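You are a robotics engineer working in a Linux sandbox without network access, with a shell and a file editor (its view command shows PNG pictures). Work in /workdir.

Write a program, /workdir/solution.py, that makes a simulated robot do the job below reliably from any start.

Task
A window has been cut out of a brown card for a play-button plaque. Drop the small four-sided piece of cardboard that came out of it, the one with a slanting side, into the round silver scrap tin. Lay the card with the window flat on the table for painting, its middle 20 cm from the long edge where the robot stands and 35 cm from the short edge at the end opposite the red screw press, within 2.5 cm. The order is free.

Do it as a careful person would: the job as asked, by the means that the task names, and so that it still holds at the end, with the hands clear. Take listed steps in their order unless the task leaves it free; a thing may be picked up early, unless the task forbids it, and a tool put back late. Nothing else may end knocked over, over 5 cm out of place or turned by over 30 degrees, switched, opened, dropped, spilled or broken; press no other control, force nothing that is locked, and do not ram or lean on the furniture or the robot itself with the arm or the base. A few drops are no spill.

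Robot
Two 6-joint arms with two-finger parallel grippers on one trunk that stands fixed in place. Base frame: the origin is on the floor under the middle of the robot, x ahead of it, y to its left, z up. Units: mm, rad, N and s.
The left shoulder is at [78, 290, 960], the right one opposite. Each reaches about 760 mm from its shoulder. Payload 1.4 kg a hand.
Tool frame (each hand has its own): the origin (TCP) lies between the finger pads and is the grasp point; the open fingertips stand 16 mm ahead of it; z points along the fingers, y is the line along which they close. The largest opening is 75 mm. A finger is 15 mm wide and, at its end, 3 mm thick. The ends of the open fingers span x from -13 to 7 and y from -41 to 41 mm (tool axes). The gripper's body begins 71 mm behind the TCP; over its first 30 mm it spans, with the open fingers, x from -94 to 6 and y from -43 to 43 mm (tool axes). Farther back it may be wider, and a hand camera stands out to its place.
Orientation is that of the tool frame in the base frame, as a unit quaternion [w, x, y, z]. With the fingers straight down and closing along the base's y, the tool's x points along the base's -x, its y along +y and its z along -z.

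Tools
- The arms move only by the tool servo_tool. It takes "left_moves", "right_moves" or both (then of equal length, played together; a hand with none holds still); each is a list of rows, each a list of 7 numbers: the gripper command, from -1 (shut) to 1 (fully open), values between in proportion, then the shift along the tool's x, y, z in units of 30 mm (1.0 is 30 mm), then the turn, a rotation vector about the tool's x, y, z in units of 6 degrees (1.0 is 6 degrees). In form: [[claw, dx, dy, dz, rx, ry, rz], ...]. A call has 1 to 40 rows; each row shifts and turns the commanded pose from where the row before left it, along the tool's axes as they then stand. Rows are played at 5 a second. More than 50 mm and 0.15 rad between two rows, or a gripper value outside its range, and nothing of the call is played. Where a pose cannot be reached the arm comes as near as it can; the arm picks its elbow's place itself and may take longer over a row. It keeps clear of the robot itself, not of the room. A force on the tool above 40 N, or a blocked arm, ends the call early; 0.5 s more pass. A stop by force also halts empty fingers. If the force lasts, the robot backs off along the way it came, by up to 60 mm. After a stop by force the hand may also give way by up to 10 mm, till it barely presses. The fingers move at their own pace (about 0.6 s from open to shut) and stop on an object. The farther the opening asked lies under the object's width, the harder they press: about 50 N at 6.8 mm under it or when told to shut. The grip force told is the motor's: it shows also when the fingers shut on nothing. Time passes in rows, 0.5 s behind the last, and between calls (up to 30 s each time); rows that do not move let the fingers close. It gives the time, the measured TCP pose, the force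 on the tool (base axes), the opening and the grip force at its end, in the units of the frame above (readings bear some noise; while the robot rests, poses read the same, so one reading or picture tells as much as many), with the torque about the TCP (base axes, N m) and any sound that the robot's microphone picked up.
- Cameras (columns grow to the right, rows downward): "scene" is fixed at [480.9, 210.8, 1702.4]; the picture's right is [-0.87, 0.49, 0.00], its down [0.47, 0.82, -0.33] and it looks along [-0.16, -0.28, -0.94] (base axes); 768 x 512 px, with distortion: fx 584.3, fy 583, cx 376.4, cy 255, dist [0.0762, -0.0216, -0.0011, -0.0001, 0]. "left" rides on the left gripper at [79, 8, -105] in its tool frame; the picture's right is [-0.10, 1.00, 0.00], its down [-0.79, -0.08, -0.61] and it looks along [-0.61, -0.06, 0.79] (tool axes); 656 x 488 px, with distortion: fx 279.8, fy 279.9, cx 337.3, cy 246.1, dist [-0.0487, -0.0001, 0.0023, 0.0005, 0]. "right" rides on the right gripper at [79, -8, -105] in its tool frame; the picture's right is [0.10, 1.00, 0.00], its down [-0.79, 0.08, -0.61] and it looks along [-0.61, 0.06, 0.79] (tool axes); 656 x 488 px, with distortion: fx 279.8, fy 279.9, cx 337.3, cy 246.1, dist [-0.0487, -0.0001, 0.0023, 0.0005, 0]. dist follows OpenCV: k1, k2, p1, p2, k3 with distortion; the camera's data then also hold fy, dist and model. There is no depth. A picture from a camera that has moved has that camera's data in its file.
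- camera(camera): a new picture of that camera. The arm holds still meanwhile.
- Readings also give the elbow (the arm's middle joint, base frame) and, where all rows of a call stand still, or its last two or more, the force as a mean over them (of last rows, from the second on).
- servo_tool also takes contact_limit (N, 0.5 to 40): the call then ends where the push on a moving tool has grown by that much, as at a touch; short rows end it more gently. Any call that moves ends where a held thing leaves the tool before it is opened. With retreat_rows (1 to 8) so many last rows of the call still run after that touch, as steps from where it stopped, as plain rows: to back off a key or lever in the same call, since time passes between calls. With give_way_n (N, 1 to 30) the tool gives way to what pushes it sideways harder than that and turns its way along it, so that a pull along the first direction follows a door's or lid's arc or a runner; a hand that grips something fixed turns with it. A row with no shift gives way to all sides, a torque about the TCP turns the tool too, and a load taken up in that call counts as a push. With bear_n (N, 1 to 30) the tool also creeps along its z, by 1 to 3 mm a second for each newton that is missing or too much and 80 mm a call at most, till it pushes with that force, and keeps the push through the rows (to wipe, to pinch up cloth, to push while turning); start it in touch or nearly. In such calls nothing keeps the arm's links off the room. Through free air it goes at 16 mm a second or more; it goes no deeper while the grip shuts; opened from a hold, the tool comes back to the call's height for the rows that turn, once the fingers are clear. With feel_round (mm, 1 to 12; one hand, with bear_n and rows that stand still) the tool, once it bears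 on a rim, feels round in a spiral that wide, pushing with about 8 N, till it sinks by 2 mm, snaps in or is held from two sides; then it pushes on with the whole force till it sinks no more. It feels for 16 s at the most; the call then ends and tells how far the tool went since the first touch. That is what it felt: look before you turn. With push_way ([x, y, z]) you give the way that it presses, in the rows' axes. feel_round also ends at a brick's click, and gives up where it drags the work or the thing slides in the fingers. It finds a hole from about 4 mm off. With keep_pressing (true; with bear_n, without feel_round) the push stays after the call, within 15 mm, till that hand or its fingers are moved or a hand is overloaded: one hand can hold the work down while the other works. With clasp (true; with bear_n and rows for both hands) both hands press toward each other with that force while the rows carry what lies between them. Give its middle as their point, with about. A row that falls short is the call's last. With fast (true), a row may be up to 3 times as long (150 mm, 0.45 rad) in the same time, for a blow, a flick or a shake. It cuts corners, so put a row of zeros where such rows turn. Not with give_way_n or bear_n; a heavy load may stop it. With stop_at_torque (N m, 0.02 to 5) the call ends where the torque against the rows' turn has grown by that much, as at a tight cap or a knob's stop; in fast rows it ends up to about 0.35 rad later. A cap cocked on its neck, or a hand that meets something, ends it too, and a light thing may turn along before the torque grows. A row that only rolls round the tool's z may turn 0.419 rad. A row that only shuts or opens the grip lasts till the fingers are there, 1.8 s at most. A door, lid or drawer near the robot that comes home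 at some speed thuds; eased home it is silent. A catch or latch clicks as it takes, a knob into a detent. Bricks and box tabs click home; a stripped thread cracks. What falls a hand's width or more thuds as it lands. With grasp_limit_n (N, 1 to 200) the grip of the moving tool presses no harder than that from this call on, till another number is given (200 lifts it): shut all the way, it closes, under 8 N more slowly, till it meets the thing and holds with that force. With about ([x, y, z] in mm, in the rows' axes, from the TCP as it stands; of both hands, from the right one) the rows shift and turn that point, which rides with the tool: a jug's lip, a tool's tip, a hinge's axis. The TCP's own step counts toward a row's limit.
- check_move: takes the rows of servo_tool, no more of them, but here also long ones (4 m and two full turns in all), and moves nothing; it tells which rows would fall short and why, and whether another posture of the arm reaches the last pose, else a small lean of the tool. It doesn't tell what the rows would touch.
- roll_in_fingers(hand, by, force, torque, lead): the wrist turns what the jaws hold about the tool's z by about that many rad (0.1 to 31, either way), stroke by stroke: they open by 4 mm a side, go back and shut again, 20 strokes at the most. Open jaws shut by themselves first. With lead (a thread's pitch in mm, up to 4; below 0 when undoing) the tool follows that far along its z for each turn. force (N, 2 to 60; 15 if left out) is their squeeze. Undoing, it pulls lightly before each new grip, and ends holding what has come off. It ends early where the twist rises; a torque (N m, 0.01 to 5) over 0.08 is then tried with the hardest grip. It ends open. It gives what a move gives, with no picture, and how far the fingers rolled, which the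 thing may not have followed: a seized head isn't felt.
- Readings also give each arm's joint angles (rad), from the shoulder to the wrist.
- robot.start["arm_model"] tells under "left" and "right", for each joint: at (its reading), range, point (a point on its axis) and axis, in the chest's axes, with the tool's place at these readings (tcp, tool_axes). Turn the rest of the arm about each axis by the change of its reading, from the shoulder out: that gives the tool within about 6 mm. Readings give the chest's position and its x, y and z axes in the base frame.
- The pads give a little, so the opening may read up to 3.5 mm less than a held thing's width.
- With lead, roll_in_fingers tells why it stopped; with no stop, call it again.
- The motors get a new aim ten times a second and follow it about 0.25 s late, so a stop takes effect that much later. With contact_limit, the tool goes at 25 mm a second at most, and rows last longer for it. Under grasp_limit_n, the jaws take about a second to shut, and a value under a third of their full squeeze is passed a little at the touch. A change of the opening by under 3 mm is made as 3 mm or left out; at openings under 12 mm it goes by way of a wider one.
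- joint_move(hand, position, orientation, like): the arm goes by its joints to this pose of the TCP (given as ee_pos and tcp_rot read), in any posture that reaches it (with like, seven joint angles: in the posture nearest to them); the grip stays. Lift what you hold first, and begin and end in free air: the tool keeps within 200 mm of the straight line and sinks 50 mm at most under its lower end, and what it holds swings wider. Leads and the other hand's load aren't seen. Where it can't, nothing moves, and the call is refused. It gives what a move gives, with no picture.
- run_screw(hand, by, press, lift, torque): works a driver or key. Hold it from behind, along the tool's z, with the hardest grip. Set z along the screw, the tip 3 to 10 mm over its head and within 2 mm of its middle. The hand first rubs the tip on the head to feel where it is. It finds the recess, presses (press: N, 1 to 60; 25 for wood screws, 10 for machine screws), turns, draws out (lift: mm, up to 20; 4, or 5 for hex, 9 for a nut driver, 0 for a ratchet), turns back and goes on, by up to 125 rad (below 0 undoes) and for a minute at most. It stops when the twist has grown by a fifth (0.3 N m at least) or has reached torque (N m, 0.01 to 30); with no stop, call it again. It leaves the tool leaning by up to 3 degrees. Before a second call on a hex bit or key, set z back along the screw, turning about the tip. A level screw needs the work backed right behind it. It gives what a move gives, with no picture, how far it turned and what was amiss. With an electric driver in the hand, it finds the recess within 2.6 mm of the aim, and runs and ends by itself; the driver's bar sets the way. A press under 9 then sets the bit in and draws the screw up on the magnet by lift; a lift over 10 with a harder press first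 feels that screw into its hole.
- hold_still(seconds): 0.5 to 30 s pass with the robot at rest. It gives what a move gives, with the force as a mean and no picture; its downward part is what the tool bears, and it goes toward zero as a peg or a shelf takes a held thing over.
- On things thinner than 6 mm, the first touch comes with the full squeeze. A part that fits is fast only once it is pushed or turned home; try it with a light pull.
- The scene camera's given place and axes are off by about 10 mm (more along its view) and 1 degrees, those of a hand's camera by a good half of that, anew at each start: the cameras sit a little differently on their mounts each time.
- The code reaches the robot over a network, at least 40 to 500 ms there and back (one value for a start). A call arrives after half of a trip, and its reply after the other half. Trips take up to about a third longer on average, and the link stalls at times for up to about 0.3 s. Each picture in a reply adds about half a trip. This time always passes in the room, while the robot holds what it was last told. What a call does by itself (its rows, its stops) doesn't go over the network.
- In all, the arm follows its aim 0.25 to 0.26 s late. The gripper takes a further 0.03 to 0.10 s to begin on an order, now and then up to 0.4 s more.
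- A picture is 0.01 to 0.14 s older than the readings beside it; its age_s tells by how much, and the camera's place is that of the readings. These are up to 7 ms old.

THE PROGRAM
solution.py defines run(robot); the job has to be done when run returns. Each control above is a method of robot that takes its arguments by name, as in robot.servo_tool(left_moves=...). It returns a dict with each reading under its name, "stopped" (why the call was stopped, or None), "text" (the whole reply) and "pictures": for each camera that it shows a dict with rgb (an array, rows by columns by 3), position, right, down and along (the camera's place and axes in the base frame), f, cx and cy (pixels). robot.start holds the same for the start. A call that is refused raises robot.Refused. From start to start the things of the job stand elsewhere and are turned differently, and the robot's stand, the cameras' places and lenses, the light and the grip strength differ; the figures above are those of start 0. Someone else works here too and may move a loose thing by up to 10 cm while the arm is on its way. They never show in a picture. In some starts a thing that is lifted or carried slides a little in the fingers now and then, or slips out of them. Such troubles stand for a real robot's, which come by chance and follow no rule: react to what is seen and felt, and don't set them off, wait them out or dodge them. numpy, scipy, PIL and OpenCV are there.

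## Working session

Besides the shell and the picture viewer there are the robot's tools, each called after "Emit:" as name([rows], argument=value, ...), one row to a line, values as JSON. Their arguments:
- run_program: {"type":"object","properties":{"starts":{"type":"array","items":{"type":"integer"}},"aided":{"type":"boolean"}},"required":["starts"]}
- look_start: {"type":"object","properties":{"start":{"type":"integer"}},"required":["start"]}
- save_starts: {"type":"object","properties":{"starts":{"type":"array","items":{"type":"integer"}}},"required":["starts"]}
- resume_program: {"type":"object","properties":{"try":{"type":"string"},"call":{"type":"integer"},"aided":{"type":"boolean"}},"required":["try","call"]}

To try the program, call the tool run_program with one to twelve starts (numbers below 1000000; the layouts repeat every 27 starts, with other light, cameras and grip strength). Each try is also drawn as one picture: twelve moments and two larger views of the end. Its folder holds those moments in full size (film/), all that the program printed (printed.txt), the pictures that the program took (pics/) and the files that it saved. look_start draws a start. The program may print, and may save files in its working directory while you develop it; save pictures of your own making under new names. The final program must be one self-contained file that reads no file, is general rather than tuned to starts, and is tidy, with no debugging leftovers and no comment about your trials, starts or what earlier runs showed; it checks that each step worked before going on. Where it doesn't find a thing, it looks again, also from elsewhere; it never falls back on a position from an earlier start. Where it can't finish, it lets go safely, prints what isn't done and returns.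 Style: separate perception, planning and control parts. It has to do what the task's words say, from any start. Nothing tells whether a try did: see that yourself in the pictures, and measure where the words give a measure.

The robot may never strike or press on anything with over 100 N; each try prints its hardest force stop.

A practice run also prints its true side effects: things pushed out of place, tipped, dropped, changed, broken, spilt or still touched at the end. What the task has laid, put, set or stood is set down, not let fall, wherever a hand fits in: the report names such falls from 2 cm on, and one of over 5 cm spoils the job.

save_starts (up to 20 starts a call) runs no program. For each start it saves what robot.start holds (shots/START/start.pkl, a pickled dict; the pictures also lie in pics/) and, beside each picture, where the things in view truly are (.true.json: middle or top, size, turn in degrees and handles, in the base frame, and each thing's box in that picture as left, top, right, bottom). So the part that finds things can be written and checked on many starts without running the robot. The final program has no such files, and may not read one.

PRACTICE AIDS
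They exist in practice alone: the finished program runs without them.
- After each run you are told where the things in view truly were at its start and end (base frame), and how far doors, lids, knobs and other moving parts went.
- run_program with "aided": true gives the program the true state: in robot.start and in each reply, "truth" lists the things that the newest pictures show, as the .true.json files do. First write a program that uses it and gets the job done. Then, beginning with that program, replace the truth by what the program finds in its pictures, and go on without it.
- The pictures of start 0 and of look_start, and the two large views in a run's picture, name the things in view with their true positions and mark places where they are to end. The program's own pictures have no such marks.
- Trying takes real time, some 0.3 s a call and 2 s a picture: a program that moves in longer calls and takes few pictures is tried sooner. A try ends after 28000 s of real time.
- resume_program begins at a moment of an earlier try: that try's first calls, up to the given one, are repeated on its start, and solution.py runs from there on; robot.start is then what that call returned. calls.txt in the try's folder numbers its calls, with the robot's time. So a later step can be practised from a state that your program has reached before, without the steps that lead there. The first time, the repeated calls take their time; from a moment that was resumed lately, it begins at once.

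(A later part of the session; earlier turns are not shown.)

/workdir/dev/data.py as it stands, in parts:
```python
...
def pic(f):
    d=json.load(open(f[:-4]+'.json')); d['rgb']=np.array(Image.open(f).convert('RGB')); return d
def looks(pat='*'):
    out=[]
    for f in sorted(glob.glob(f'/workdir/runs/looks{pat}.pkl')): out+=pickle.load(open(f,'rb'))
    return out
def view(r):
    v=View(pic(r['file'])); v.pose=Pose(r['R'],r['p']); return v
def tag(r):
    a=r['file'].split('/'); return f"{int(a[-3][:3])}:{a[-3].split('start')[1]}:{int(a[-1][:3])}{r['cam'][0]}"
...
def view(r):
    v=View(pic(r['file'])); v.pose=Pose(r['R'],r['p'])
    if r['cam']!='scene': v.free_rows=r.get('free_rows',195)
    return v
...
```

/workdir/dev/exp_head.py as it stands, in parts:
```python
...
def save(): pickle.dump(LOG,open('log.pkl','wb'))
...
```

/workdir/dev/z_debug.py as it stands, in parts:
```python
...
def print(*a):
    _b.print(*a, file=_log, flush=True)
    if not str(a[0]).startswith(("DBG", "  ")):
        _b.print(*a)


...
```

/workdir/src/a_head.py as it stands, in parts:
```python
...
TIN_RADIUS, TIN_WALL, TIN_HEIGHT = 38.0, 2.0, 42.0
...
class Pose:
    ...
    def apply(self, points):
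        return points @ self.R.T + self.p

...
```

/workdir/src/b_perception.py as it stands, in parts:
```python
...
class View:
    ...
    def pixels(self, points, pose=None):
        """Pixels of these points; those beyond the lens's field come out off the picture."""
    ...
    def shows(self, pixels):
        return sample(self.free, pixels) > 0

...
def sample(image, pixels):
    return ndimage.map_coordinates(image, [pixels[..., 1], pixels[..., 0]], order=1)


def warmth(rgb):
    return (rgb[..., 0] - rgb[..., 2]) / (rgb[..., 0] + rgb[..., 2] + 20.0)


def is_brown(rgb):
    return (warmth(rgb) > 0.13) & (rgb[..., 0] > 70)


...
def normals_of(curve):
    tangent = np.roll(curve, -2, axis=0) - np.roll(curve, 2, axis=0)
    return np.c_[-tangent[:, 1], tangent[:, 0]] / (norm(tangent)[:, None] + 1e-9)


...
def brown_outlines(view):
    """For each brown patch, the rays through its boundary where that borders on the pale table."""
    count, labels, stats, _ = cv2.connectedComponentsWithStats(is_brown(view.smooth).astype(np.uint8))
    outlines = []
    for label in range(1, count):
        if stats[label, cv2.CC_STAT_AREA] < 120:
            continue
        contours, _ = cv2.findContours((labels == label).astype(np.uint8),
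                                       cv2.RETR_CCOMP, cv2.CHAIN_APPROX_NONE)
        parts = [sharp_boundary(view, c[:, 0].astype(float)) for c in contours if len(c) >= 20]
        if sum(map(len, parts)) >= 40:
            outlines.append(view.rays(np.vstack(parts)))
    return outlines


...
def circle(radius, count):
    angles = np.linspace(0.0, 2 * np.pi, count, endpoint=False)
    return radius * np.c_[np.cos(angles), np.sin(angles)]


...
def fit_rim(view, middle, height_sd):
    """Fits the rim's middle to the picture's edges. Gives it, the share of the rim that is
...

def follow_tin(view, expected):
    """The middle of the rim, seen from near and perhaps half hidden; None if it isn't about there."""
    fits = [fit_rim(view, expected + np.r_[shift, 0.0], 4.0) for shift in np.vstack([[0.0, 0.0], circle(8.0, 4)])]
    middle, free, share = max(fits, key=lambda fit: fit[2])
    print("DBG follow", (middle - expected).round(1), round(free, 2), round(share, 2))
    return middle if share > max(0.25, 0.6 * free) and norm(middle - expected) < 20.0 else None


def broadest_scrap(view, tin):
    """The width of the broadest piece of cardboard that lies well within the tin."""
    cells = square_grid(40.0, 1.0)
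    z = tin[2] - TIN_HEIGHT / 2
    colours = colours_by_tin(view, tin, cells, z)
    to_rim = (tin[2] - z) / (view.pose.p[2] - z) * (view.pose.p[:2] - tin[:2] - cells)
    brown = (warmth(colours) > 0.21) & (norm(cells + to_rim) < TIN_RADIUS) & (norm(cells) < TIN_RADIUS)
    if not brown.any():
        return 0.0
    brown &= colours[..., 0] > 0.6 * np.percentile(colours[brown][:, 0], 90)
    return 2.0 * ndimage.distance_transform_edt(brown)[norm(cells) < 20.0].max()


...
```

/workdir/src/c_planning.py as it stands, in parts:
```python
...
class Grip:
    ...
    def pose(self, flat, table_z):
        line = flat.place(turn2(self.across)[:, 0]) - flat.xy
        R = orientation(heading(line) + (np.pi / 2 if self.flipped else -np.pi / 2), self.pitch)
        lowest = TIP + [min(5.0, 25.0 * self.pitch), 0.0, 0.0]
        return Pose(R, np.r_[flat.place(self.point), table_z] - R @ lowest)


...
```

```bash
cd /workdir && cat src/e_job.py
```

```text
# ======================================================================================
# The job
# ======================================================================================

class Setback(Exception):
    """A step has not worked; the part of the job that it belongs to is begun anew."""


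@dataclass
class Look:
    view: View
    flats: dict
    tin: np.ndarray

    def shows(self, name):
        return self.tin is not None if name == "tin" else name in self.flats


class Job:
    def __init__(self, robot):
        self.robot = robot
        self.arms = [Arm(robot, side) for side in SIDES]
        self.safe_z = min(arm.read.p[2] for arm in self.arms) - 15.0
        self.table_z = None
        self.places = {}            # where each thing was last seen, by any camera
        self.flats = {}             # how each flat thing then lay
        self.tin = None             # where a hand's camera, which is truer, last saw the tin
        self.long_edge = None       # as the scene camera sees it
        self.press_way = None
        self.cut_out_taken = False

    # ------------------------------------------------------------------------- looking

    def note(self, flats, tin):
        self.flats.update(flats)
        self.places.update({name: flat.xy for name, flat in flats.items()})
        if tin is not None:
            self.places["tin"] = tin[:2]

    def look_from_above(self):
        """Notes what the scene camera shows."""
        view = View(self.robot.camera(camera="scene")["pictures"]["scene"])
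        sightings = find_flats(view, SHAPES, self.table_z, deg(0.6), 40.0)
        for sighting in sightings.values():
            self.table_z = self.table_z or sighting.table_z
            self.long_edge = self.long_edge or table_edges(view, sighting.flat, sighting.table_z)[0]
        tin = None if self.table_z is None else find_tin(view, self.table_z, 15.0)
        self.note({name: sighting.flat for name, sighting in sightings.items()}, tin)
        print("DBG scene", {k: v.round().tolist() for k, v in self.places.items()}, list(sightings), tin is not None, self.table_z, self.long_edge, record(view, self.table_z))

    def look(self, arm, names=tuple(SHAPES)):
        """Notes what the hand's camera shows; flats in view also tell how the hand truly leans."""
        view = arm.picture()
        arm.table_z = arm.table_z or self.table_z
        sightings = find_flats(view, names, arm.table_z, arm.lean_sd, arm.height_sd)
        flats = self.level(arm, view, sightings) if sightings else {}
        tin = None if arm.table_z is None else find_tin(view, arm.table_z, arm.height_sd)
        self.note(flats, tin)
        if tin is not None:
            self.tin = tin[:2]
        print("DBG look", arm.side, {k: (f.xy.round(1).tolist(), round(float(np.degrees(f.yaw)), 1), f.mirrored) for k, f in flats.items()}, "tin", None if tin is None else tin.round(1), "z", arm.table_z and round(arm.table_z, 1), np.degrees(arm.wrist_errors).round(1), arm.mount_known, record(view, arm.table_z, arm))
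        return Look(view, flats, tin)

    def level(self, arm, view, sightings):
        """Corrects the arm and the view by these sightings; gives the flats as they then lie."""
        first = next(iter(sightings.values()))
        lean, table_z, yaw = first.lean, first.table_z, 0.0
        view.pose = turn_about(view.pose.p, lean) @ view.pose
        if self.long_edge and not arm.yaw_known:
            edge = table_edges(view, first.flat, table_z)[0]
            if edge and abs(wrap(heading(self.long_edge.inward) - heading(edge.inward))) < deg(12):
                yaw, arm.yaw_known = wrap(heading(self.long_edge.inward) - heading(edge.inward)), True
        tool = arm.tool
        arm.learn_turn(rotvec_of(turn(UP * yaw) @ turn(lean)))
        camera = Pose(turn(UP * yaw) @ turn(lean) @ tool.R, tool.p) @ arm.mount
        change, view.pose = camera @ view.pose.inverse(), camera
        arm.table_z, arm.lean_sd, arm.height_sd = table_z + change.p[2], deg(0.5), 4.0
        self.table_z = self.table_z or arm.table_z
        return {name: replace(s.flat, xy=change.apply(np.r_[s.flat.xy, table_z])[:2], yaw=s.flat.yaw + yaw)
                for name, s in sightings.items()}

    def look_at(self, arm, xy, distance, least_pitch=0.0):
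        table_z = arm.table_z or self.table_z
        pose = viewing_pose(arm.chain, arm.mount, np.r_[xy, table_z], distance, least_pitch)
        if pose is None:
            return Look(None, {}, None)
        if arm.load is None:
            arm.asked_opening = FULL_OPENING
        arm.move(pose, 15.0 if arm.load else 30.0)
        self.check_load(arm)
        return self.look(arm, () if arm.load else tuple(SHAPES))

    def spot(self, arm, name, distance):
        """Looks at a thing where it was last seen and, if it isn't there, round about that place."""
        place = self.places[name]
        for shift, distance in (((0.0, 0.0), distance), ((80.0, 0.0), 340.0), ((-60.0, 40.0), 340.0)):
            look = self.look_at(arm, place + shift, distance)
            if look.shows(name):
                return look
        del self.places[name]
        raise Setback(f"the {name} was not where it had been seen")

    def park(self, arm, yaw=deg(45)):
        """Takes the hand up and aside, where its camera looks along the table."""
        if arm.table_z is not None:
            arm.rise(arm.table_z + TIN_HEIGHT + 50.0)
        sign = SIDES[arm.side]
        arm.asked_opening = FULL_OPENING
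        pose = Pose(orientation(sign * yaw, deg(70)), np.array([350.0, sign * 470.0, self.safe_z]))
        if norm(arm.read.p - pose.p) > 20.0 or norm(rotvec_of(pose.R.T @ arm.tool.R)) > deg(5):
            arm.move(pose, 40.0)

    def park_all(self, but=None):
        for arm in self.arms:
            if arm is not but:
                self.park(arm)

    def find_press(self):
        """Looks toward both ends of the table and notes the way to the red press."""
        for yaw in deg([45, 75, 15]):
            patches = [(0.0, 0.0)] * 2
            for arm in self.arms:
                self.park(arm, yaw)
                way, size = red_patch(arm.picture())
                if way[1] * SIDES[arm.side] > 0.3 * norm(way):
                    patches.append((size, SIDES[arm.side]))
            patches.sort(reverse=True)
            print("DBG press", patches)
            if patches[0][0] > max(6e-4, 2.5 * patches[1][0]):
                self.press_way = np.array([0.0, patches[0][1]])
                return
        raise Setback("the red press was not found")

    def place_of(self, name):
        """Where a thing was last seen. One that is lost is looked for from above,
        then with the hands' cameras along the table."""
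        if name not in self.places:
            self.park_all()
            self.look_from_above()
        for arm in self.arms:
            if name not in self.places:
                self.sweep(arm, name)
        if name not in self.places:
            raise Setback(f"the {name} was not found")
        return self.places[name]

    def sweep(self, arm, name):
        for x, y in ((330.0, 350.0), (330.0, 130.0), (460.0, 130.0), (460.0, 350.0)):
            arm.move(Pose(orientation(0.0, deg(15)), np.array([x, y * SIDES[arm.side], self.safe_z])))
            if self.look(arm).shows(name):
                break
        self.park(arm)

    def tin_for(self, arm):
        return None if self.tin is None else np.r_[self.tin, (arm.table_z or self.table_z) + TIN_HEIGHT]

    def take_arm(self, places, is_able=lambda arm: True):
        """Gives the able arm with the shortest way to the farthest of these places; parks the other."""
        arms = sorted(self.arms, key=lambda arm: max(norm(xy - arm.chain.shoulder) for xy in places))
        arm = next((arm for arm in arms if is_able(arm)), arms[0])
        self.park_all(but=arm)
        return arm

    # ------------------------------------------------------------------------ handling

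    def pinch(self, arm, name, flat, plan):
        """Brings the fingertips down on both sides of the flat and closes them lightly.

        Gives the grip, and the flat as it lay."""
        for _ in range(4):
            grip = plan(flat)
            if grip is None:
                raise Setback(f"no grip on the {name} is in reach")
            print("DBG", grip)
            arm.asked_opening = grip.opening
            flat, in_place = self.come_down(arm, name, grip, flat)
            if in_place:
                arm.set_fingers(0.0, grasp_limit_n=PINCH_FORCE)
                print("DBG closed", arm.opening)
                if not arm.holds(grip.width):
                    raise Setback(f"the fingers missed the {name}")
                outline = np.insert(flat.loops()[0], 2, arm.table_z + THICKNESS / 2, axis=1)
                squeezed = arm.tool.inverse().apply(np.r_[flat.place(grip.point), arm.table_z]) * [0.0, 1.0, 0.0]
                arm.load = Load(name, grip.width, arm.tool.inverse().apply(outline) - squeezed, arm.tool)
                return grip, flat
            arm.rise(arm.table_z + TIP[2] + HOVER)
            if flat is None:
                break
        raise Setback(f"the {name} did not stay where it was seen")

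    def come_down(self, arm, name, grip, flat):
        """Lowers the open fingers by stages, looking at each. Gives the flat as last seen,
        and whether the fingertips stand on the table beside it."""
        for height, slack in ((HOVER, 25.0), (7.0, 9.0), (0.0, 5.0)):
            target = grip.pose(flat, arm.table_z)
            if height > 0.0:
                arm.move(target.shifted(UP * height), 25.0 if height == HOVER else 12.0)
            if height < HOVER and not arm.settle(target, 1.5, angle_within=deg(0.4)):
                return flat, False
            if height == 0.0 and not arm.touch_down(target.p[2]):
                return flat, False
            flat = self.look(arm, [name]).flats.get(name)
            if flat is None:
                return None, False
            target, tool = grip.pose(flat, arm.table_z), arm.tool
            if (norm(target.p[:2] - tool.p[:2]) > slack or norm(rotvec_of(target.R.T @ tool.R)) > deg(slack)
                    or gap_to_tin(target.apply(hand_points(grip.opening)), self.tin_for(arm)) < 3.0):
                return flat, False
        return flat, True

    def check_load(self, arm):
        if arm.load and not arm.holds(arm.load.width):
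            name, arm.load = arm.load.name, None
            raise Setback(f"the {name} slipped out of the fingers")

    def let_go(self, arm):
        """Lays what the hand still holds back on the table, opens the fingers and takes the hand up."""
        if arm.load and arm.holds(arm.load.width):
            place = arm.load.origin
            if arm.read.p[2] > place.p[2] + 2 * CARRY:
                arm.rise(place.p[2] + TIN_HEIGHT + 30.0)
                arm.move(place.shifted(UP * (TIN_HEIGHT + 30.0)), 15.0)
                arm.move(place.shifted(UP * CARRY), 12.0)
            arm.touch_down(place.p[2], place.p[2] + 2.5)
            self.places[arm.load.name] = arm.tool.apply(arm.load.outline).mean(axis=0)[:2]
        if arm.asked_opening == 0.0:
            arm.release(arm.opening + 2 * RELEASE)
        if arm.table_z is not None:
            arm.rise(arm.table_z + TIP[2] + HOVER)

    # ------------------------------------------------------------- the cut-out and the tin

    def scrap_cut_out(self):
        if self.cut_out_taken and self.tin_holds_cut_out():
            return

        def plan(arm, flat):
            return plan_pick(arm.chain, flat, arm.table_z or self.table_z, self.tin_for(arm))

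        arm = self.take_arm([self.place_of("cut-out"), self.place_of("tin")],
                            lambda arm: plan(arm, self.flats["cut-out"]))
        self.spot(arm, "tin", 330.0)
        flat = self.spot(arm, "cut-out", 260.0).flats["cut-out"]
        self.pinch(arm, "cut-out", flat, lambda flat: plan(arm, flat))
        self.cut_out_taken = True
        del self.places["cut-out"]
        self.drop_into_tin(arm)
        if not self.tin_holds_cut_out(arm):
            raise Setback("the cut-out was not seen in the tin")

    def tin_holds_cut_out(self, arm=None):
        look = self.spot(arm or self.take_arm([self.place_of("tin")]), "tin", 230.0)
        print("DBG scrap", broadest_scrap(look.view, look.tin))
        return "cut-out" not in look.flats and broadest_scrap(look.view, look.tin) > BROADER_THAN_OFFCUTS

    def drop_into_tin(self, arm):
        arm.rise(arm.table_z + TIN_HEIGHT + 40.0)
        self.check_load(arm)
        for _ in range(4):
            pose = plan_drop(arm.chain, arm.load.outline, arm.load.width, self.tin_for(arm))
            if pose is None:
                raise Setback("the tin is out of reach")
            print("DBG drop", (pose.p - self.tin_for(arm)).round(), np.degrees(Rotation.from_matrix(pose.R @ np.diag([-1.0, 1, -1])).as_euler("ZYX")).round(), "dip", self.tin_for(arm)[2] - pose.apply(arm.load.outline)[:, 2].min(), "r", norm(pose.apply(arm.load.outline)[:, :2] - self.tin).max())
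            if self.dip_into_tin(arm, pose):
                arm.release(arm.load.width + RELEASE)
                arm.rise(arm.read.p[2] + 40.0)
                return
            arm.rise(pose.p[2] + OVER_TIN)
            self.spot(arm, "tin", 300.0)
        raise Setback("the tin did not stay where it was seen")

    def dip_into_tin(self, arm, pose):
        """Lowers the load into the tin's mouth by stages, looking at each. False if the tin has gone."""
        tin = self.tin_for(arm)
        for height in (OVER_TIN, OVER_TIN / 2, 0.0):
            if height == OVER_TIN:
                arm.move(pose.shifted(UP * height), 15.0)
            else:
                arm.glide(pose.shifted(UP * height))
                arm.settle(pose.shifted(UP * height), 2.0, 6.0 if height else 3.0, deg(2))
            self.check_load(arm)
            view = arm.picture()
            seen = follow_tin(view, tin)
            print("DBG dip", height, "piece-tin", (arm.tool.apply(arm.load.outline).mean(axis=0) - tin).round(1), record(view, arm.table_z, arm, tin))
            if seen is None and height > 0.0:
                return False
            if height > 0.0:
                pose, tin = pose.shifted(seen - tin), seen
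        self.places["tin"] = self.tin = tin[:2]
        return True

    # ------------------------------------------------------------------------- the card

    def survey_card(self, arm):
        """The card and its goal, from one picture that shows the card and both edges."""
        for aside, distance, pitch in ((110.0, 430.0, 25), (0.0, 430.0, 25), (170.0, 500.0, 35), (50.0, 520.0, 35)):
            look = self.look_at(arm, self.places["card"] - aside * self.press_way, distance, deg(pitch))
            if look.shows("card"):
                card = look.flats["card"]
                long_edge, short_edge = table_edges(look.view, card, arm.table_z, self.press_way)
                if long_edge and short_edge:
                    print("DBG edges", long_edge.distance(card.xy), short_edge.distance(card.xy), goal_between(long_edge, short_edge))
                    return card, goal_between(long_edge, short_edge)
        del self.places["card"]
        raise Setback("the card and the table's edges were not seen together")

    def lay_card(self):
        if self.press_way is None:
            self.find_press()
        arm = self.take_arm([self.place_of("card") - 100.0 * self.press_way])
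        card, goal = self.survey_card(arm)
        for _ in range(2):
            if norm(card.xy - goal) < TOLERANCE / 2:
                return
            self.carry_card(arm, card, goal)
            card, goal = self.survey_card(arm)
        if norm(card.xy - goal) > TOLERANCE - 5.0:
            raise Setback(f"the card lies {norm(card.xy - goal):.0f} mm from its place")

    def carry_card(self, arm, surveyed, goal):
        def plan(card):
            drift = card.xy - surveyed.xy       # a small one is the survey's error, which the goal shares
            place = goal + drift if norm(drift) < 15.0 else goal
            return plan_lay(arm.chain, card, place, arm.table_z, self.tin_for(arm)) or (None, None)

        grip, card = self.pinch(arm, "card", surveyed, lambda card: plan(card)[0])
        laid = plan(card)[1]
        start = arm.tool
        target = grip.pose(laid, arm.table_z) @ grip.pose(card, arm.table_z).inverse() @ start
        print("DBG lay", np.degrees(laid.yaw - card.yaw))
        arm.rise(start.p[2] + CARRY)
        self.check_load(arm)
        arrived = arm.glide(target.shifted(UP * CARRY)) and arm.settle(target, 2.0, angle_within=deg(1))
        self.places["card"] = arm.tool.apply(arm.load.outline).mean(axis=0)[:2]
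        self.check_load(arm)
        if not arrived:
            raise Setback("the hand did not get to the card's place")
        if not arm.touch_down(target.p[2], target.p[2] + 2.5):
            raise Setback("the table was not felt under the card")
        arm.release(grip.opening)
        arm.rise(target.p[2] + HOVER)

    # ---------------------------------------------------------------------------- in all

    def attempt(self, part, tries=6):
        """Does a part of the job, anew after each setback. Gives None, or what is amiss."""
        trouble = None
        for _ in range(tries):
            try:
                part()
                return None
            except (Setback, self.robot.Refused) as setback:
                trouble = str(setback)
                print("Setback:", trouble)
                for arm in self.arms:
                    self.let_go(arm)
        return trouble

    def run(self):
        self.attempt(self.find_press, tries=1)
        self.park_all()
        self.look_from_above()
        troubles = {"the cut-out is not in the tin": self.attempt(self.scrap_cut_out),
                    "the card is not at its place": self.attempt(self.lay_card)}
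        self.park_all()
        for undone, trouble in troubles.items():
            if trouble:
                print(f"Not done: {undone} ({trouble}).")
        if not any(troubles.values()):
            print("Done: the cut-out is in the tin and the card lies at its place.")


def run(robot):
    Job(robot).run()
```

```bash
cd /workdir && cat dev/z_debug.py dev/data.py dev/collect.py dev/td.py dev/tf2.py dev/ps.py dev/build.sh dev/tf.py dev/tt.py; ls runs
```

```text
import builtins as _b, pickle as _pk
_log, _recs, _state = open("log.txt", "w"), [], {"truth": {}, "pics": 0}


def print(*a):
    _b.print(*a, file=_log, flush=True)
    if not str(a[0]).startswith(("DBG", "  ")):
        _b.print(*a)


def record(view, z, arm=None, tin=None):
    r = dict(index=_state["pics"], cam=arm.side if arm else "scene", R=view.pose.R, p=view.pose.p, z=z, truth=dict(_state["truth"]),
             lean_sd=arm.lean_sd if arm else deg(.6), height_sd=arm.height_sd if arm else 40., tin=tin)
    if arm:
        r.update(tool=(arm.tool.R, arm.tool.p), opening=arm.opening, load=arm.load.outline if arm.load else None)
    _recs.append(r)
    _pk.dump(_recs, open("records.pkl", "wb"))
    return ""


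class _Spy:
    def __init__(self, robot):
        self._r, self._last, self._n, self.job = robot, {}, 0, None
        self._truth(robot.start)

    def _truth(self, reply):
        for t in reply.get("truth") or []:
            if t.get("name") in ("cardboard cut-out", "scrap tin", "window card"):
                now = (tuple(t["centre"]), t.get("yaw"), t.get("tilt"))
                _state["truth"][t["name"]] = (np.array(now[0]), *now[1:])
                if self._last.get(t["name"]) != now:
                    extra = ""
                    for arm in self.job.arms if self.job else []:
                        if arm.load and arm.load.name in t["name"] and arm.side + "_ee_pos" in reply and "cardboard" * (arm.load.name == "card") not in ("cardboard" if "cut" in t["name"] else "x",):
                            arm.take_readings(reply)
                            extra = f"in tool {arm.tool.inverse().apply(np.array(now[0])).round()} tool tilt {np.degrees(np.arccos((arm.tool.R @ arm.load.origin.R.T)[2, 2])):.0f} opening {arm.opening}"
                    print("   TRUE", t["name"], *now, extra)
                self._last[t["name"]] = now

    def __getattr__(self, name):
        f = getattr(self._r, name)
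        if name not in ("camera", "servo_tool", "hold_still", "joint_move"):
            return f

        def call(**kw):
            reply = f(**kw)
            self._n += 1
            if name == "camera":
                _state["pics"] += 1
                print("   pic", self._n, kw["camera"])
            elif reply.get("stopped") or "sound" in reply["text"].lower():
                print("   call", self._n, reply.get("stopped"), [l for l in reply["text"].split("\n") if "sound" in l.lower()])
            self._truth(reply)
            return reply
        return call


def run(robot):
    spy = _Spy(robot)
    spy.job = Job(spy)
    spy.job.run()
import sys,glob,json,pickle,os,time
from PIL import Image
exec(''.join(open(f'/workdir/src/{n}.py').read() for n in ('a_head','b_perception','c_planning')))
np.set_printoptions(suppress=True,linewidth=200,precision=2)
def pic(f):
    d=json.load(open(f[:-4]+'.json')); d['rgb']=np.array(Image.open(f).convert('RGB')); return d
def looks(pat='*'):
    out=[]
    for f in sorted(glob.glob(f'/workdir/runs/looks{pat}.pkl')): out+=pickle.load(open(f,'rb'))
    return out
def view(r):
    v=View(pic(r['file'])); v.pose=Pose(r['R'],r['p']); return v
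def tag(r):
    a=r['file'].split('/'); return f"{int(a[-3][:3])}:{a[-3].split('start')[1]}:{int(a[-1][:3])}{r['cam'][0]}"
def pmap(f,xs):
    from multiprocessing import Pool
    with Pool(2) as p: return p.map(f,xs)
def view(r):
    v=View(pic(r['file'])); v.pose=Pose(r['R'],r['p'])
    if r['cam']!='scene': v.free_rows=r.get('free_rows',195)
    return v
def card0(s):
    return np.array([t for c in ('scene','left','right') for t in json.load(open(f'/workdir/shots/{s%27}/pics/000_{c}.true.json'))['things'] if t['name']=='window card'][0]['centre'][:2])
def view(r):
    v=View(pic(r['file'])); v.pose=Pose(r['R'],r['p'])
    if r['cam']!='scene':
        if 'tool' in r: tool=Pose(*r['tool'])
        else:
            sg=1 if r['cam']=='left' else -1
            ax=np.array([[-0.10*sg,1,0],[-.79,-.08*sg,-.61],[-.61,-.06*sg,.79]]).T
            tool=v.pose@Pose(turn(rotvec_of(ax)),np.array([79,8*sg,-105.])).inverse()
        for part in (*finger_points(r.get('opening',75.)),BODY_POINTS): v.hide(tool.apply(part))
        if r.get('load') is not None: v.hide(tool.apply(r['load']))
    return v
import sys,glob,pickle,os
for n in sys.argv[1:]:
    out=[]
    for run in sorted(glob.glob(f'/workdir/runs/{int(n):03d}_start*')):
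        if not os.path.exists(run+'/records.pkl'): continue
        files=[f for f in sorted(glob.glob(run+'/pics/*.png')) if '/000_' not in f]
        for r in pickle.load(open(run+'/records.pkl','rb')):
            if r['index']-1>=len(files): continue
            r['file']=files[r['index']-1]; r['start']=int(run.split('start')[1]); assert r['cam'] in r['file'],(r['cam'],r['file'])
            out.append(r)
    pickle.dump(out,open(f'/workdir/runs/looks{int(n):03d}.pkl','wb')); print(n,len(out))
import sys;sys.path.insert(0,'/workdir/dev')
from data import *
ims=[];seen={}
for r in looks(sys.argv[1]):
    if r.get('tin') is not None and str(r['start']) in sys.argv[2:]:
        seen[r['start']]=seen.get(r['start'],0)+1
        if seen[r['start']]>3: continue
        v=view(r); im=pic(r['file'])['rgb'].copy(); m=follow_tin(v,r['tin'])
        for c,col in((r['tin'],(255,0,0)),(m,(0,255,0))):
            if c is not None:
                for p in v.pixels(c+np.c_[circle(38.6,24),np.zeros(24)]): cv2.circle(im,tuple(int(x) for x in p),1,col,-1)
        p=v.pixels(Pose(*r['tool']).apply(r['load'])); cv2.polylines(im,[p.astype(np.int32)],True,(255,255,0),1)
        cv2.putText(im,tag(r),(165,285),0,.6,(255,0,0),2); ims.append(im[:300,160:520])
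while len(ims)%3: ims.append(ims[0]*0)
Image.fromarray(np.vstack([np.hstack(ims[i:i+3]) for i in range(0,len(ims),3)])).save('/workdir/view/a.png')
import sys;sys.path.insert(0,'/workdir/dev')
import data; from data import *
orig=data.is_borne_out
def spy(view, flat, outline, camera, table_z):
    sight = np.r_[flat.xy, table_z] - camera.p
    pixel = norm(sight) ** 2 / -sight[2] / view.f
    cov=[]
    for loop in flat.loops():
        rim = points_round(loop, 4.0)
        seen = camera.inverse().apply(np.c_[rim, np.full(len(rim), table_z + THICKNESS / 2)])
        gap = norm((seen[:, :2] / seen[:, 2:])[:, None] - outline[None]).min(axis=1)
        cov.append(np.mean(gap * seen[:, 2] < 1.5 + 1.5 * seen[:, 2] / view.f))
    cells = flat.xy + square_grid(70.0, 3.0).reshape(-1, 2)
    outside = offsets_from_sides(cells, *sides_of(flat.loops()))
    brown = is_brown(view.colours_at(cells, table_z + THICKNESS, camera))
    print('  ',flat.xy.round(),flat.mirrored,round(pixel,1),np.round(cov,2),brown[outside < -2.5].mean().round(2),brown[(outside > 2.0 + 2.0 * pixel) & (outside < 14.0)].mean().round(2))
    return orig(view, flat, outline, camera, table_z)
data.is_borne_out=spy
for r in looks():
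    if tag(r) in sys.argv[2:]:
        print(tag(r)); f=find_flat(view(r),SHAPES[sys.argv[1]],r['z'],r['lean_sd'],r['height_sd'])
import sys,numpy as np,cv2,glob,os
from PIL import Image
out='view/'+sys.argv[1]+'.png'
cols=int(os.environ.get('C',3)); sc=float(os.environ.get('S',0.75))
ims=[]
for a in sys.argv[2:]:
    run,st,ns=a.split(':')
    for n in ns.split(','):
        f=glob.glob(f'runs/{int(run):03d}_start{st}/pics/{int(n):03d}_*.png')
        if not f: print('missing',a,n); continue
        im=cv2.resize(np.array(Image.open(f[0]).convert('RGB')),(int(656*sc),int(488*sc)),interpolation=cv2.INTER_AREA)
        cv2.putText(im,f'{st}:{n}',(5,25),0,.8,(255,0,0),2); ims.append(im)
while len(ims)%cols: ims.append(ims[0]*0)
Image.fromarray(np.vstack([np.hstack(ims[i:i+cols]) for i in range(0,len(ims),cols)])).save(out)
cd /workdir; cat src/a_head.py src/b_perception.py src/c_planning.py src/d_control.py src/e_job.py dev/z_debug.py > solution.py; python3 -c "import solution"
import os; os.environ['OMP_NUM_THREADS']='1'
import sys;sys.path.insert(0,'/workdir/dev')
from data import *
cv2.setNumThreads(1)
N={'cut-out':'cardboard cut-out','card':'window card'}
def one(r):
    v=view(r);res=[]
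    for n,sh in SHAPES.items():
        t=r['truth'].get(N[n])
        if t is None: continue
        flat=t[0][2]<763 and t[2]<3
        sight=t[0]-v.pose.p; pix=norm(sight)**2/-sight[2]/v.f
        px=v.pixels(t[0]+np.c_[circle(35 if n=='cut-out' else 60,8),np.zeros(8)]); H,W=v.smooth.shape[:2]
        inview=flat and (px>0).all() and (px<[W,H if r['cam']=='scene' else 215]).all()
        f=find_flat(v,sh,r['z'],max(r['lean_sd'],float(os.environ.get('L',0))),max(r['height_sd'],float(os.environ.get('H',0))))
        if f is None: res.append((tag(r),n,'miss' if inview else 'none',round(pix,1)))
        else:
            ok=flat and norm(f.flat.xy-t[0][:2])<45 and not f.flat.mirrored
            res.append((tag(r),n,'ok' if ok else 'FALSE',round(pix,1),round(f.misfit,2),(f.flat.xy-t[0][:2]).round(),round(f.table_z),np.degrees(f.lean[:2]).round(1)))
    return res
R=sum(pmap(one,looks(sys.argv[1] if len(sys.argv)>1 else '*')),[])
from collections import Counter
print(Counter((r[1],r[2]) for r in R))
print('miss',[(r[0],r[1],float(r[3])) for r in R if r[2]=='miss' and r[3]<2.6])
for r in R:
    if r[2]=='FALSE' or (r[2]=='ok' and r[4]>0.4): print(*r)
import os; os.environ['OMP_NUM_THREADS']='1'
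import sys;sys.path.insert(0,'/workdir/dev')
from data import *
cv2.setNumThreads(1)
def stats(view,middle):
    inside = view.colours_at(middle[:2] + np.vstack([circle(r, 40) for r in range(6, 35, 4)]), middle[2])
    around = np.percentile(view.colours_at(middle[:2] + circle(52.0, 60), middle[2]).mean(axis=1), 60)
    light = inside.mean(axis=1)
    grey = (np.ptp(inside, axis=1) < 0.42 * inside.max(axis=1))&(warmth(inside) < 0.08)
    warm=warmth(inside)>=0.08
    return np.round([around,np.median(light)/around,grey.mean(),warm.mean(),np.percentile(light, 95)/np.percentile(light, 5)],2)
def one(r):
    v=view(r); t=r['truth'].get('scrap tin')
    if t is None: return []
    t=t[0]+[0,0,21]; vis=v.shows(v.pixels(t+np.c_[circle(38,24),np.zeros(24)])).mean()
    sight=v.pose.p-t; elev=np.degrees(np.arcsin(sight[2]/norm(sight)))
    hs=15. if r['cam']=='scene' else r['height_sd']
    f=find_tin(v,r['z'],hs); tol=45 if r['lean_sd']>deg(.55) else 22
    if f is not None:
        return [('ok' if norm(f[:2]-t[:2])<tol else 'FALSE',tag(r),round(vis,2),round(elev),round(norm(sight)),(f-t).round())]
    if vis<0.8: return [('none',)]
    c=rim_candidates(v,r['z']+42); d=norm(c-t[:2]) if len(c) else [99]
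    info='no candidate'
    if min(d)<tol:
        m,_,sh=fit_rim(v,np.r_[c[np.argmin(d)],r['z']+42],hs); info=f"{(m-t).round()} share {sh:.2f} {stats(v,m)}"
    return [('miss',tag(r),round(vis,2),round(elev),round(norm(sight)),info)]
R=sum(pmap(one,looks(sys.argv[1] if len(sys.argv)>1 else '*')),[])
from collections import Counter
print(Counter(r[0] for r in R))
for r in R:
    if r[0]=='FALSE' or (r[0]=='miss' and (r[4]<400 or r[1][-1]=='s')): print(*r)
000_start0
000_start1
000_start10
000_start11
000_start12
000_start13
000_start14
000_start15
000_start16
000_start17
000_start18
000_start19
000_start2
000_start20
000_start21
000_start22
000_start23
000_start24
000_start25
000_start26
000_start27
000_start28
000_start29
000_start3
000_start30
000_start31
000_start32
000_start33
000_start34
000_start35
000_start36
000_start37
000_start38
000_start39
000_start4
000_start5
000_start6
000_start7
000_start8
000_start9
002_start1
004_start0
005_start0
005_start18
006_start18
007_start18
008_start0
009_start0
010_start0
011_start1
011_start2
011_start3
011_start4
011_start5
011_start6
011_start7
011_start8
012_start10
012_start11
012_start12
012_start13
012_start14
012_start15
012_start18
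012_start9
looks000.pkl
looks011.pkl
looks012.pkl
```

```bash
cd /workdir && python3 dev/td.py 012 10 11 13 18 && python3 dev/tf2.py card 12:14:54l 12:14:68l 12:14:81l && python3 dev/ps.py b 12:14:52,53,54,66,67,68
```

```text
DBG follow [-12.2 -11.7   0.4] 1.0 0.31
DBG follow [-10.2   0.3   1.5] 1.0 0.27
DBG follow [-9.2  2.3  1.5] 1.0 0.31
DBG follow [10.  14.5 -0.4] 1.0 0.34
DBG follow [16.8  2.2 -0.2] 1.0 0.31
DBG follow [11.2 14.6  0.4] 1.0 0.34
DBG follow [10.8  6.9 -1.7] 1.0 0.43
DBG follow [11.7 13.2 -1.1] 1.0 0.41
DBG follow [ 8.4 12.8 -0.1] 1.0 0.39
DBG follow [5.3 3.7 3.2] 1.0 0.44
DBG follow [ 0.5 10.1  3.1] 1.0 0.46
DBG follow [-0.1  9.9  3.3] 1.0 0.46
12:14:54l
   [552. 216.] True 1.3 [0.73 0.48] 0.78 0.02
   [553. 218.] False 1.3 [0.74 0.54] 0.86 0.0
   [797.  74.] False 9.8 [0.55 0.  ] 0.63 nan
   [792.  76.] False 9.8 [0.57 0.04] 0.71 nan
   [792.  77.] True 9.7 [0.56 0.07] 0.71 nan
12:14:68l
   [552. 217.] True 1.3 [0.73 0.52] 0.78 0.02
   [553. 219.] False 1.2 [0.75 0.57] 0.86 0.0
   [797.  74.] False 9.6 [0.56 0.  ] 0.61 nan
   [793.  77.] True 9.6 [0.56 0.07] 0.69 nan
   [717. 138.] True 6.5 [0.42 0.  ] 0.26 nan
12:14:81l
   [552. 217.] True 1.3 [0.74 0.57] 0.77 0.02
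   [553. 219.] False 1.2 [0.75 0.63] 0.86 0.0
   [802.  73.] False 9.8 [0.56 0.  ] 0.62 nan
   [802.  72.] True 9.8 [0.55 0.  ] 0.54 nan
   [798.  75.] True 9.8 [0.57 0.09] 0.7 nan
missing 12:14:52,53,54,66,67,68 52
missing 12:14:52,53,54,66,67,68 53
missing 12:14:52,53,54,66,67,68 66
missing 12:14:52,53,54,66,67,68 67/workdir/dev/tf2.py:16: RuntimeWarning: Mean of empty slice.
  print('  ',flat.xy.round(),flat.mirrored,round(pixel,1),np.round(cov,2),brown[outside < -2.5].mean().round(2),brown[(outside > 2.0 + 2.0 * pixel) & (outside < 14.0)].mean().round(2))
numpy/_core/_methods.py:144: RuntimeWarning: invalid value encountered in scalar divide
  ret = ret.dtype.type(ret / rcount)
```

View /workdir/view/a.png

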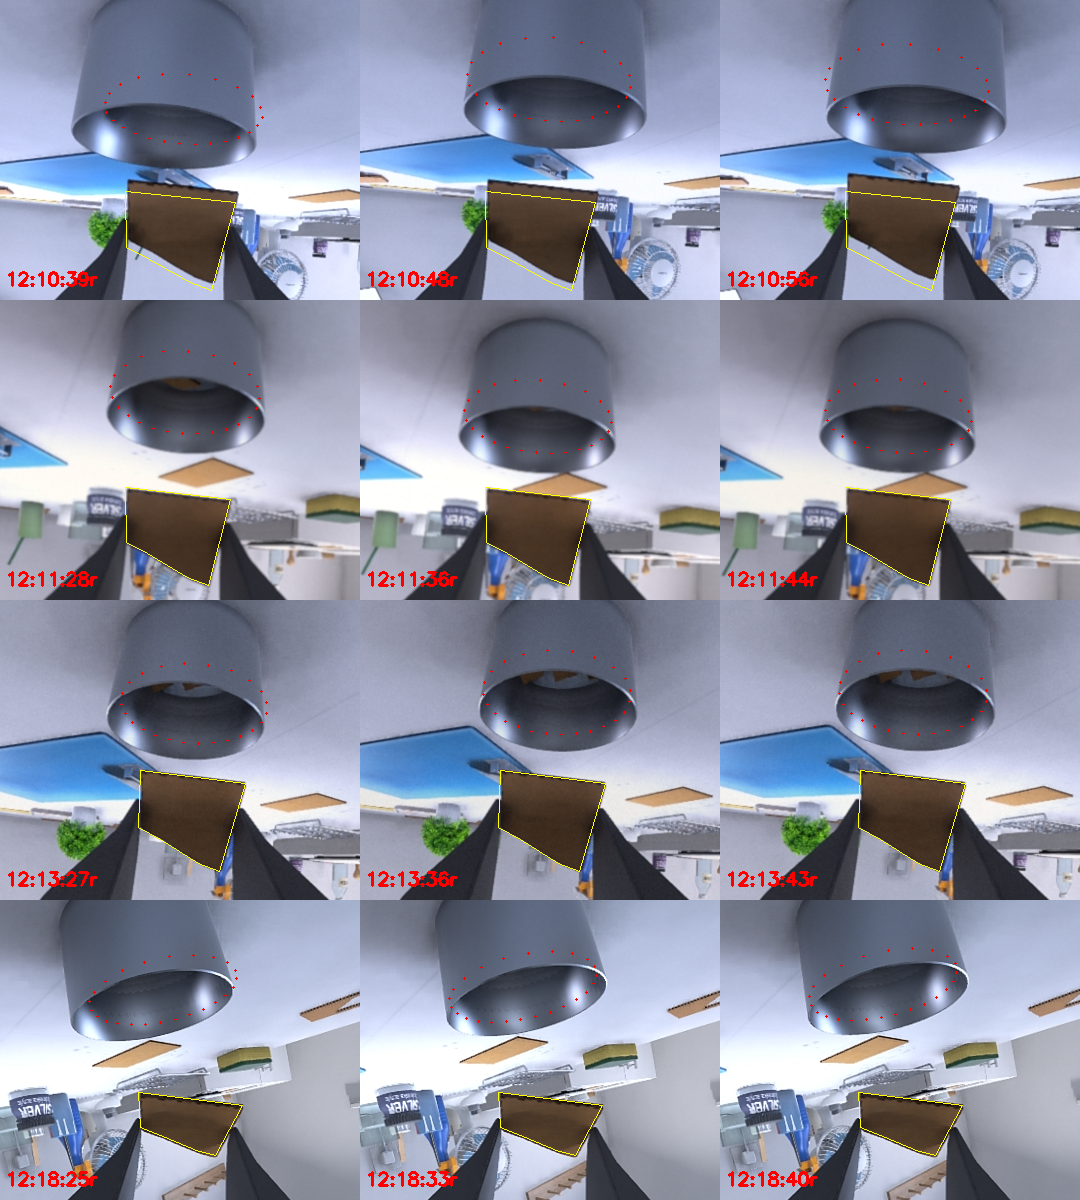

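View /workdir/view/b.png

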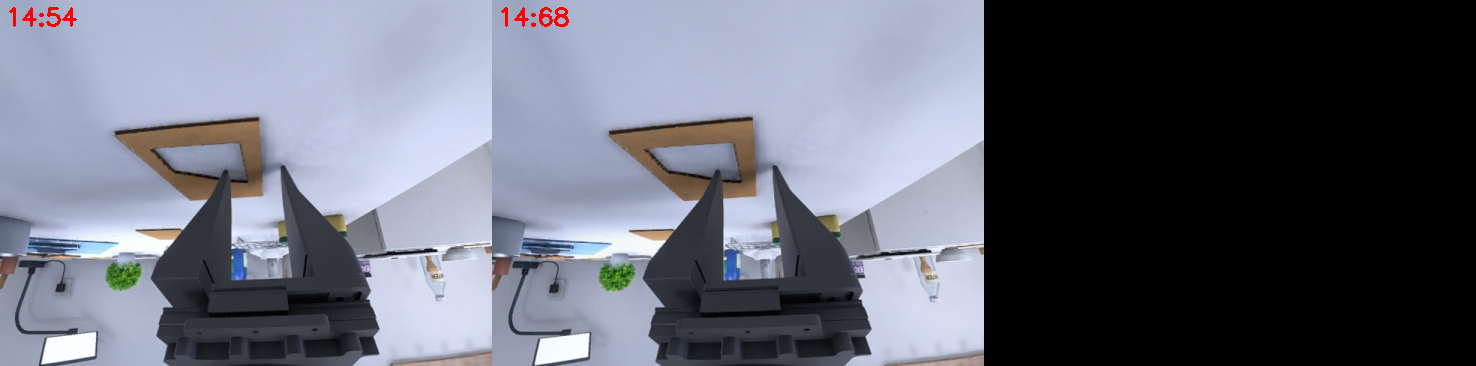

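```bash
cd /workdir && cat > dev/to.py <<'EOF'
import sys;sys.path.insert(0,'/workdir/dev')
from data import *
ims=[]
for r in looks():
    if tag(r) in sys.argv[1:]:
        v=view(r); im=pic(r['file'])['rgb'].copy()
        im[v.free==0]=im[v.free==0]*0.7+np.array([0,60,0])
        im=cv2.resize(im,None,fx=3,fy=3,interpolation=cv2.INTER_CUBIC)
        for o in v.outlines:
            for p in v.pixels(v.pose.apply(np.c_[o,np.ones(len(o))]*100)): cv2.circle(im,(int(p[0]*3+1),int(p[1]*3+1)),1,(255,0,0),-1)
        ims.append(im[300:900,400:1500])
Image.fromarray(np.vstack(ims)).save('/workdir/view/a.png')
EOF
python3 dev/to.py 12:14:54l; python3 - <<'EOF'
from PIL import Image; import numpy as np,glob
im=np.array(Image.open(glob.glob('/workdir/runs/012_start14/pics/054_*.png')[0]).convert('RGB'))
print(im[152:172,280].tolist()); print(im[228:246,280].tolist()); print(im[215,212:232].tolist())
EOF
```

```text
[[182, 191, 218], [180, 188, 214], [180, 188, 213], [179, 187, 213], [175, 182, 209], [173, 180, 205], [170, 177, 201], [164, 169, 192], [158, 161, 179], [134, 132, 141], [74, 66, 66], [41, 30, 25], [36, 25, 18], [40, 26, 18], [77, 58, 44], [129, 103, 81], [143, 112, 85], [141, 107, 78], [142, 107, 77], [145, 110, 80]]
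[[116, 122, 141], [111, 117, 134], [104, 110, 127], [98, 103, 119], [101, 105, 120], [97, 98, 110], [52, 50, 55], [36, 29, 28], [21, 12, 7], [24, 13, 5], [57, 41, 28], [92, 71, 54], [101, 77, 57], [104, 79, 57], [105, 80, 57], [103, 78, 55], [107, 81, 59], [106, 80, 58]]
[[125, 96, 73], [125, 97, 75], [121, 94, 74], [104, 80, 63], [77, 58, 44], [55, 39, 29], [39, 27, 20], [41, 32, 29], [52, 45, 45], [65, 62, 66], [86, 85, 95], [100, 101, 116], [104, 109, 126], [109, 115, 135], [115, 122, 143], [121, 128, 150], [126, 133, 155], [129, 136, 159], [132, 140, 163], [135, 142, 166]]
```

View /workdir/view/a.png

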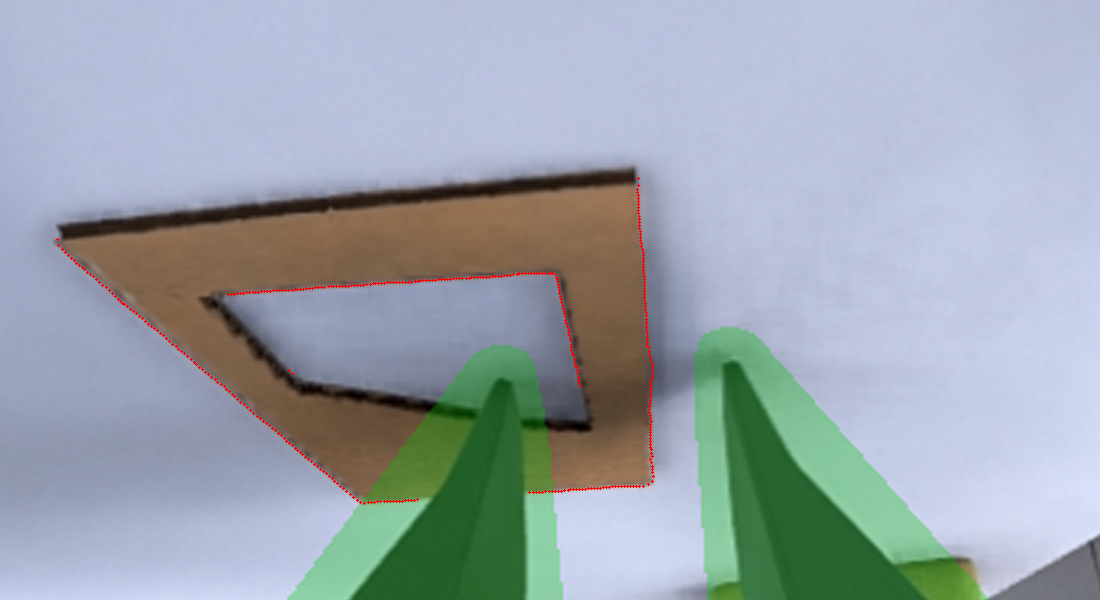

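```bash
cd /workdir && python3 - <<'EOF'
p='src/b_perception.py'; s=open(p).read()
old='''    count, labels, stats, _ = cv2.connectedComponentsWithStats(is_brown(view.smooth).astype(np.uint8))
    outlines = []
'''
new='''    with_dark_sides = ndimage.binary_dilation(is_brown(view.smooth), iterations=7, mask=warmth(view.smooth) > 0.13)
    count, labels, stats, _ = cv2.connectedComponentsWithStats(with_dark_sides.astype(np.uint8))
    outlines = []
'''
assert old in s; s=s.replace(old,new)
old=s[s.index('def follow_tin'):s.index('def broadest_scrap')]
new='''def follow_tin(view, expected):
    """The middle of the rim, seen from near and perhaps half hidden; None if it isn't about there."""
    shifts = np.mgrid[-24:25:3, -24:25:3, -18:19:6].reshape(3, -1).T
    middles = expected + shifts @ view.pose.R.T
    rim = np.c_[circle(TIN_RADIUS, 36), np.zeros(36)]
    normals = normals_of(view.pixels(expected + rim))
    curves = view.pixels((middles[:, None] + rim).reshape(-1, 3)).reshape(len(middles), -1, 2)
    light = cv2.GaussianBlur(np.log(view.smooth.mean(axis=2) + 20.0), (0, 0), 2.0)
    contrast = np.clip(sample(light, curves + 5.0 * normals) - sample(light, curves - 5.0 * normals), -0.3, 0.3)
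    score = (contrast * view.shows(curves)).mean(axis=1)
    fits = [fit_rim(view, middle, 10.0) for middle in (expected, *middles[np.argsort(-score)[:4]])]
    middle, free, share = max(fits, key=lambda fit: fit[2])
    print("DBG follow", (middle - expected).round(1), round(free, 2), round(share, 2))
    return middle if share > max(0.25, 0.6 * free) else None


'''
s=s.replace(old,new); open(p,'w').write(s)
EOF
python3 dev/to.py 12:14:54l; python3 dev/tf2.py card 12:14:54l 12:14:68l 2>/dev/null; cp view/a.png view/b.png; sed -i 's/if seen\[r\[.start.\]\]>3: continue/if seen[r["start"]]>int(os.environ.get("N",3)): continue/' dev/td.py; time python3 dev/td.py 012 10 11 13 18 9 12 14 15
```

```text
12:14:54l
   [553. 218.] False 1.3 [0.93 0.8 ] 0.86 0.0
   [797.  74.] False 9.8 [0.55 0.  ] 0.63 nan
   [792.  76.] False 9.8 [0.57 0.04] 0.71 nan
   [792.  77.] True 9.7 [0.56 0.07] 0.71 nan
12:14:68l
   [553. 219.] False 1.2 [0.93 0.78] 0.86 0.0
   [797.  74.] False 9.6 [0.56 0.  ] 0.61 nan
   [793.  77.] True 9.6 [0.56 0.07] 0.69 nan
   [717. 138.] True 6.5 [0.42 0.  ] 0.26 nan
DBG follow [-15.2 -12.1  20.9] 1.0 0.92
DBG follow [-12.1  -0.1  20.2] 1.0 0.89
DBG follow [-11.3   1.7  20.2] 1.0 0.89
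DBG follow [-4.6 -1.8 15. ] 1.0 0.98
DBG follow [-5.2 -2.8 15.5] 1.0 0.97
DBG follow [-5.2 -2.9 15.5] 1.0 0.93
DBG follow [-2.8 -2.8  1.7] 1.0 0.86
DBG follow [-0.6 -0.3 -0.7] 1.0 0.82
DBG follow [ 6.6 36.1 -3.5] 0.8 0.59
DBG follow [-5.3 -6.3 13.8] 1.0 0.87
DBG follow [-6.5 -2.  13.8] 1.0 0.9
DBG follow [-6.9 -1.3 13.8] 1.0 0.91
DBG follow [ 1.6  1.7 -1.7] 1.0 0.9
DBG follow [-0.7 -0.4 -1.1] 1.0 0.93
DBG follow [-0.5  0.6 -0.8] 0.51 0.43
DBG follow [-0.2 -0.4  3.3] 1.0 0.94
DBG follow [-1.3 -0.9 -1. ] 1.0 0.83
DBG follow [ 32.6 -17.6   2.9] 0.46 0.36
DBG follow [ -2.8 -15.4  11.7] 1.0 0.94
DBG follow [-6.8 -9.2 11.2] 1.0 0.9
DBG follow [-7.4 -9.3 11.9] 1.0 0.92
DBG follow [-1.8 -4.8  5.2] 1.0 0.9
DBG follow [-1.6  0.7 -0.2] 1.0 0.77
DBG follow [-22.4 -14.1  -2.6] 0.69 0.32
real	0m5.485s
user	0m5.553s
sys	0m0.147s
```

```bash
cd /workdir && time python3 dev/tf.py
```

```text
Counter({('card', 'none'): 570, ('cut-out', 'none'): 547, ('cut-out', 'ok'): 311, ('card', 'ok'): 256, ('card', 'miss'): 39, ('cut-out', 'miss'): 7})
miss [('0:6:0s', 'cut-out', 1.6), ('0:23:0s', 'card', 1.9), ('0:31:0s', 'card', 1.9), ('0:36:0s', 'card', 2.5), ('12:14:41l', 'card', 2.5)]
12:12:65l card ok 0.7 0.41 [ 1. -1.] 759 [0. 0.]
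real	2m24.548s
user	4m34.396s
sys	0m4.167s
```

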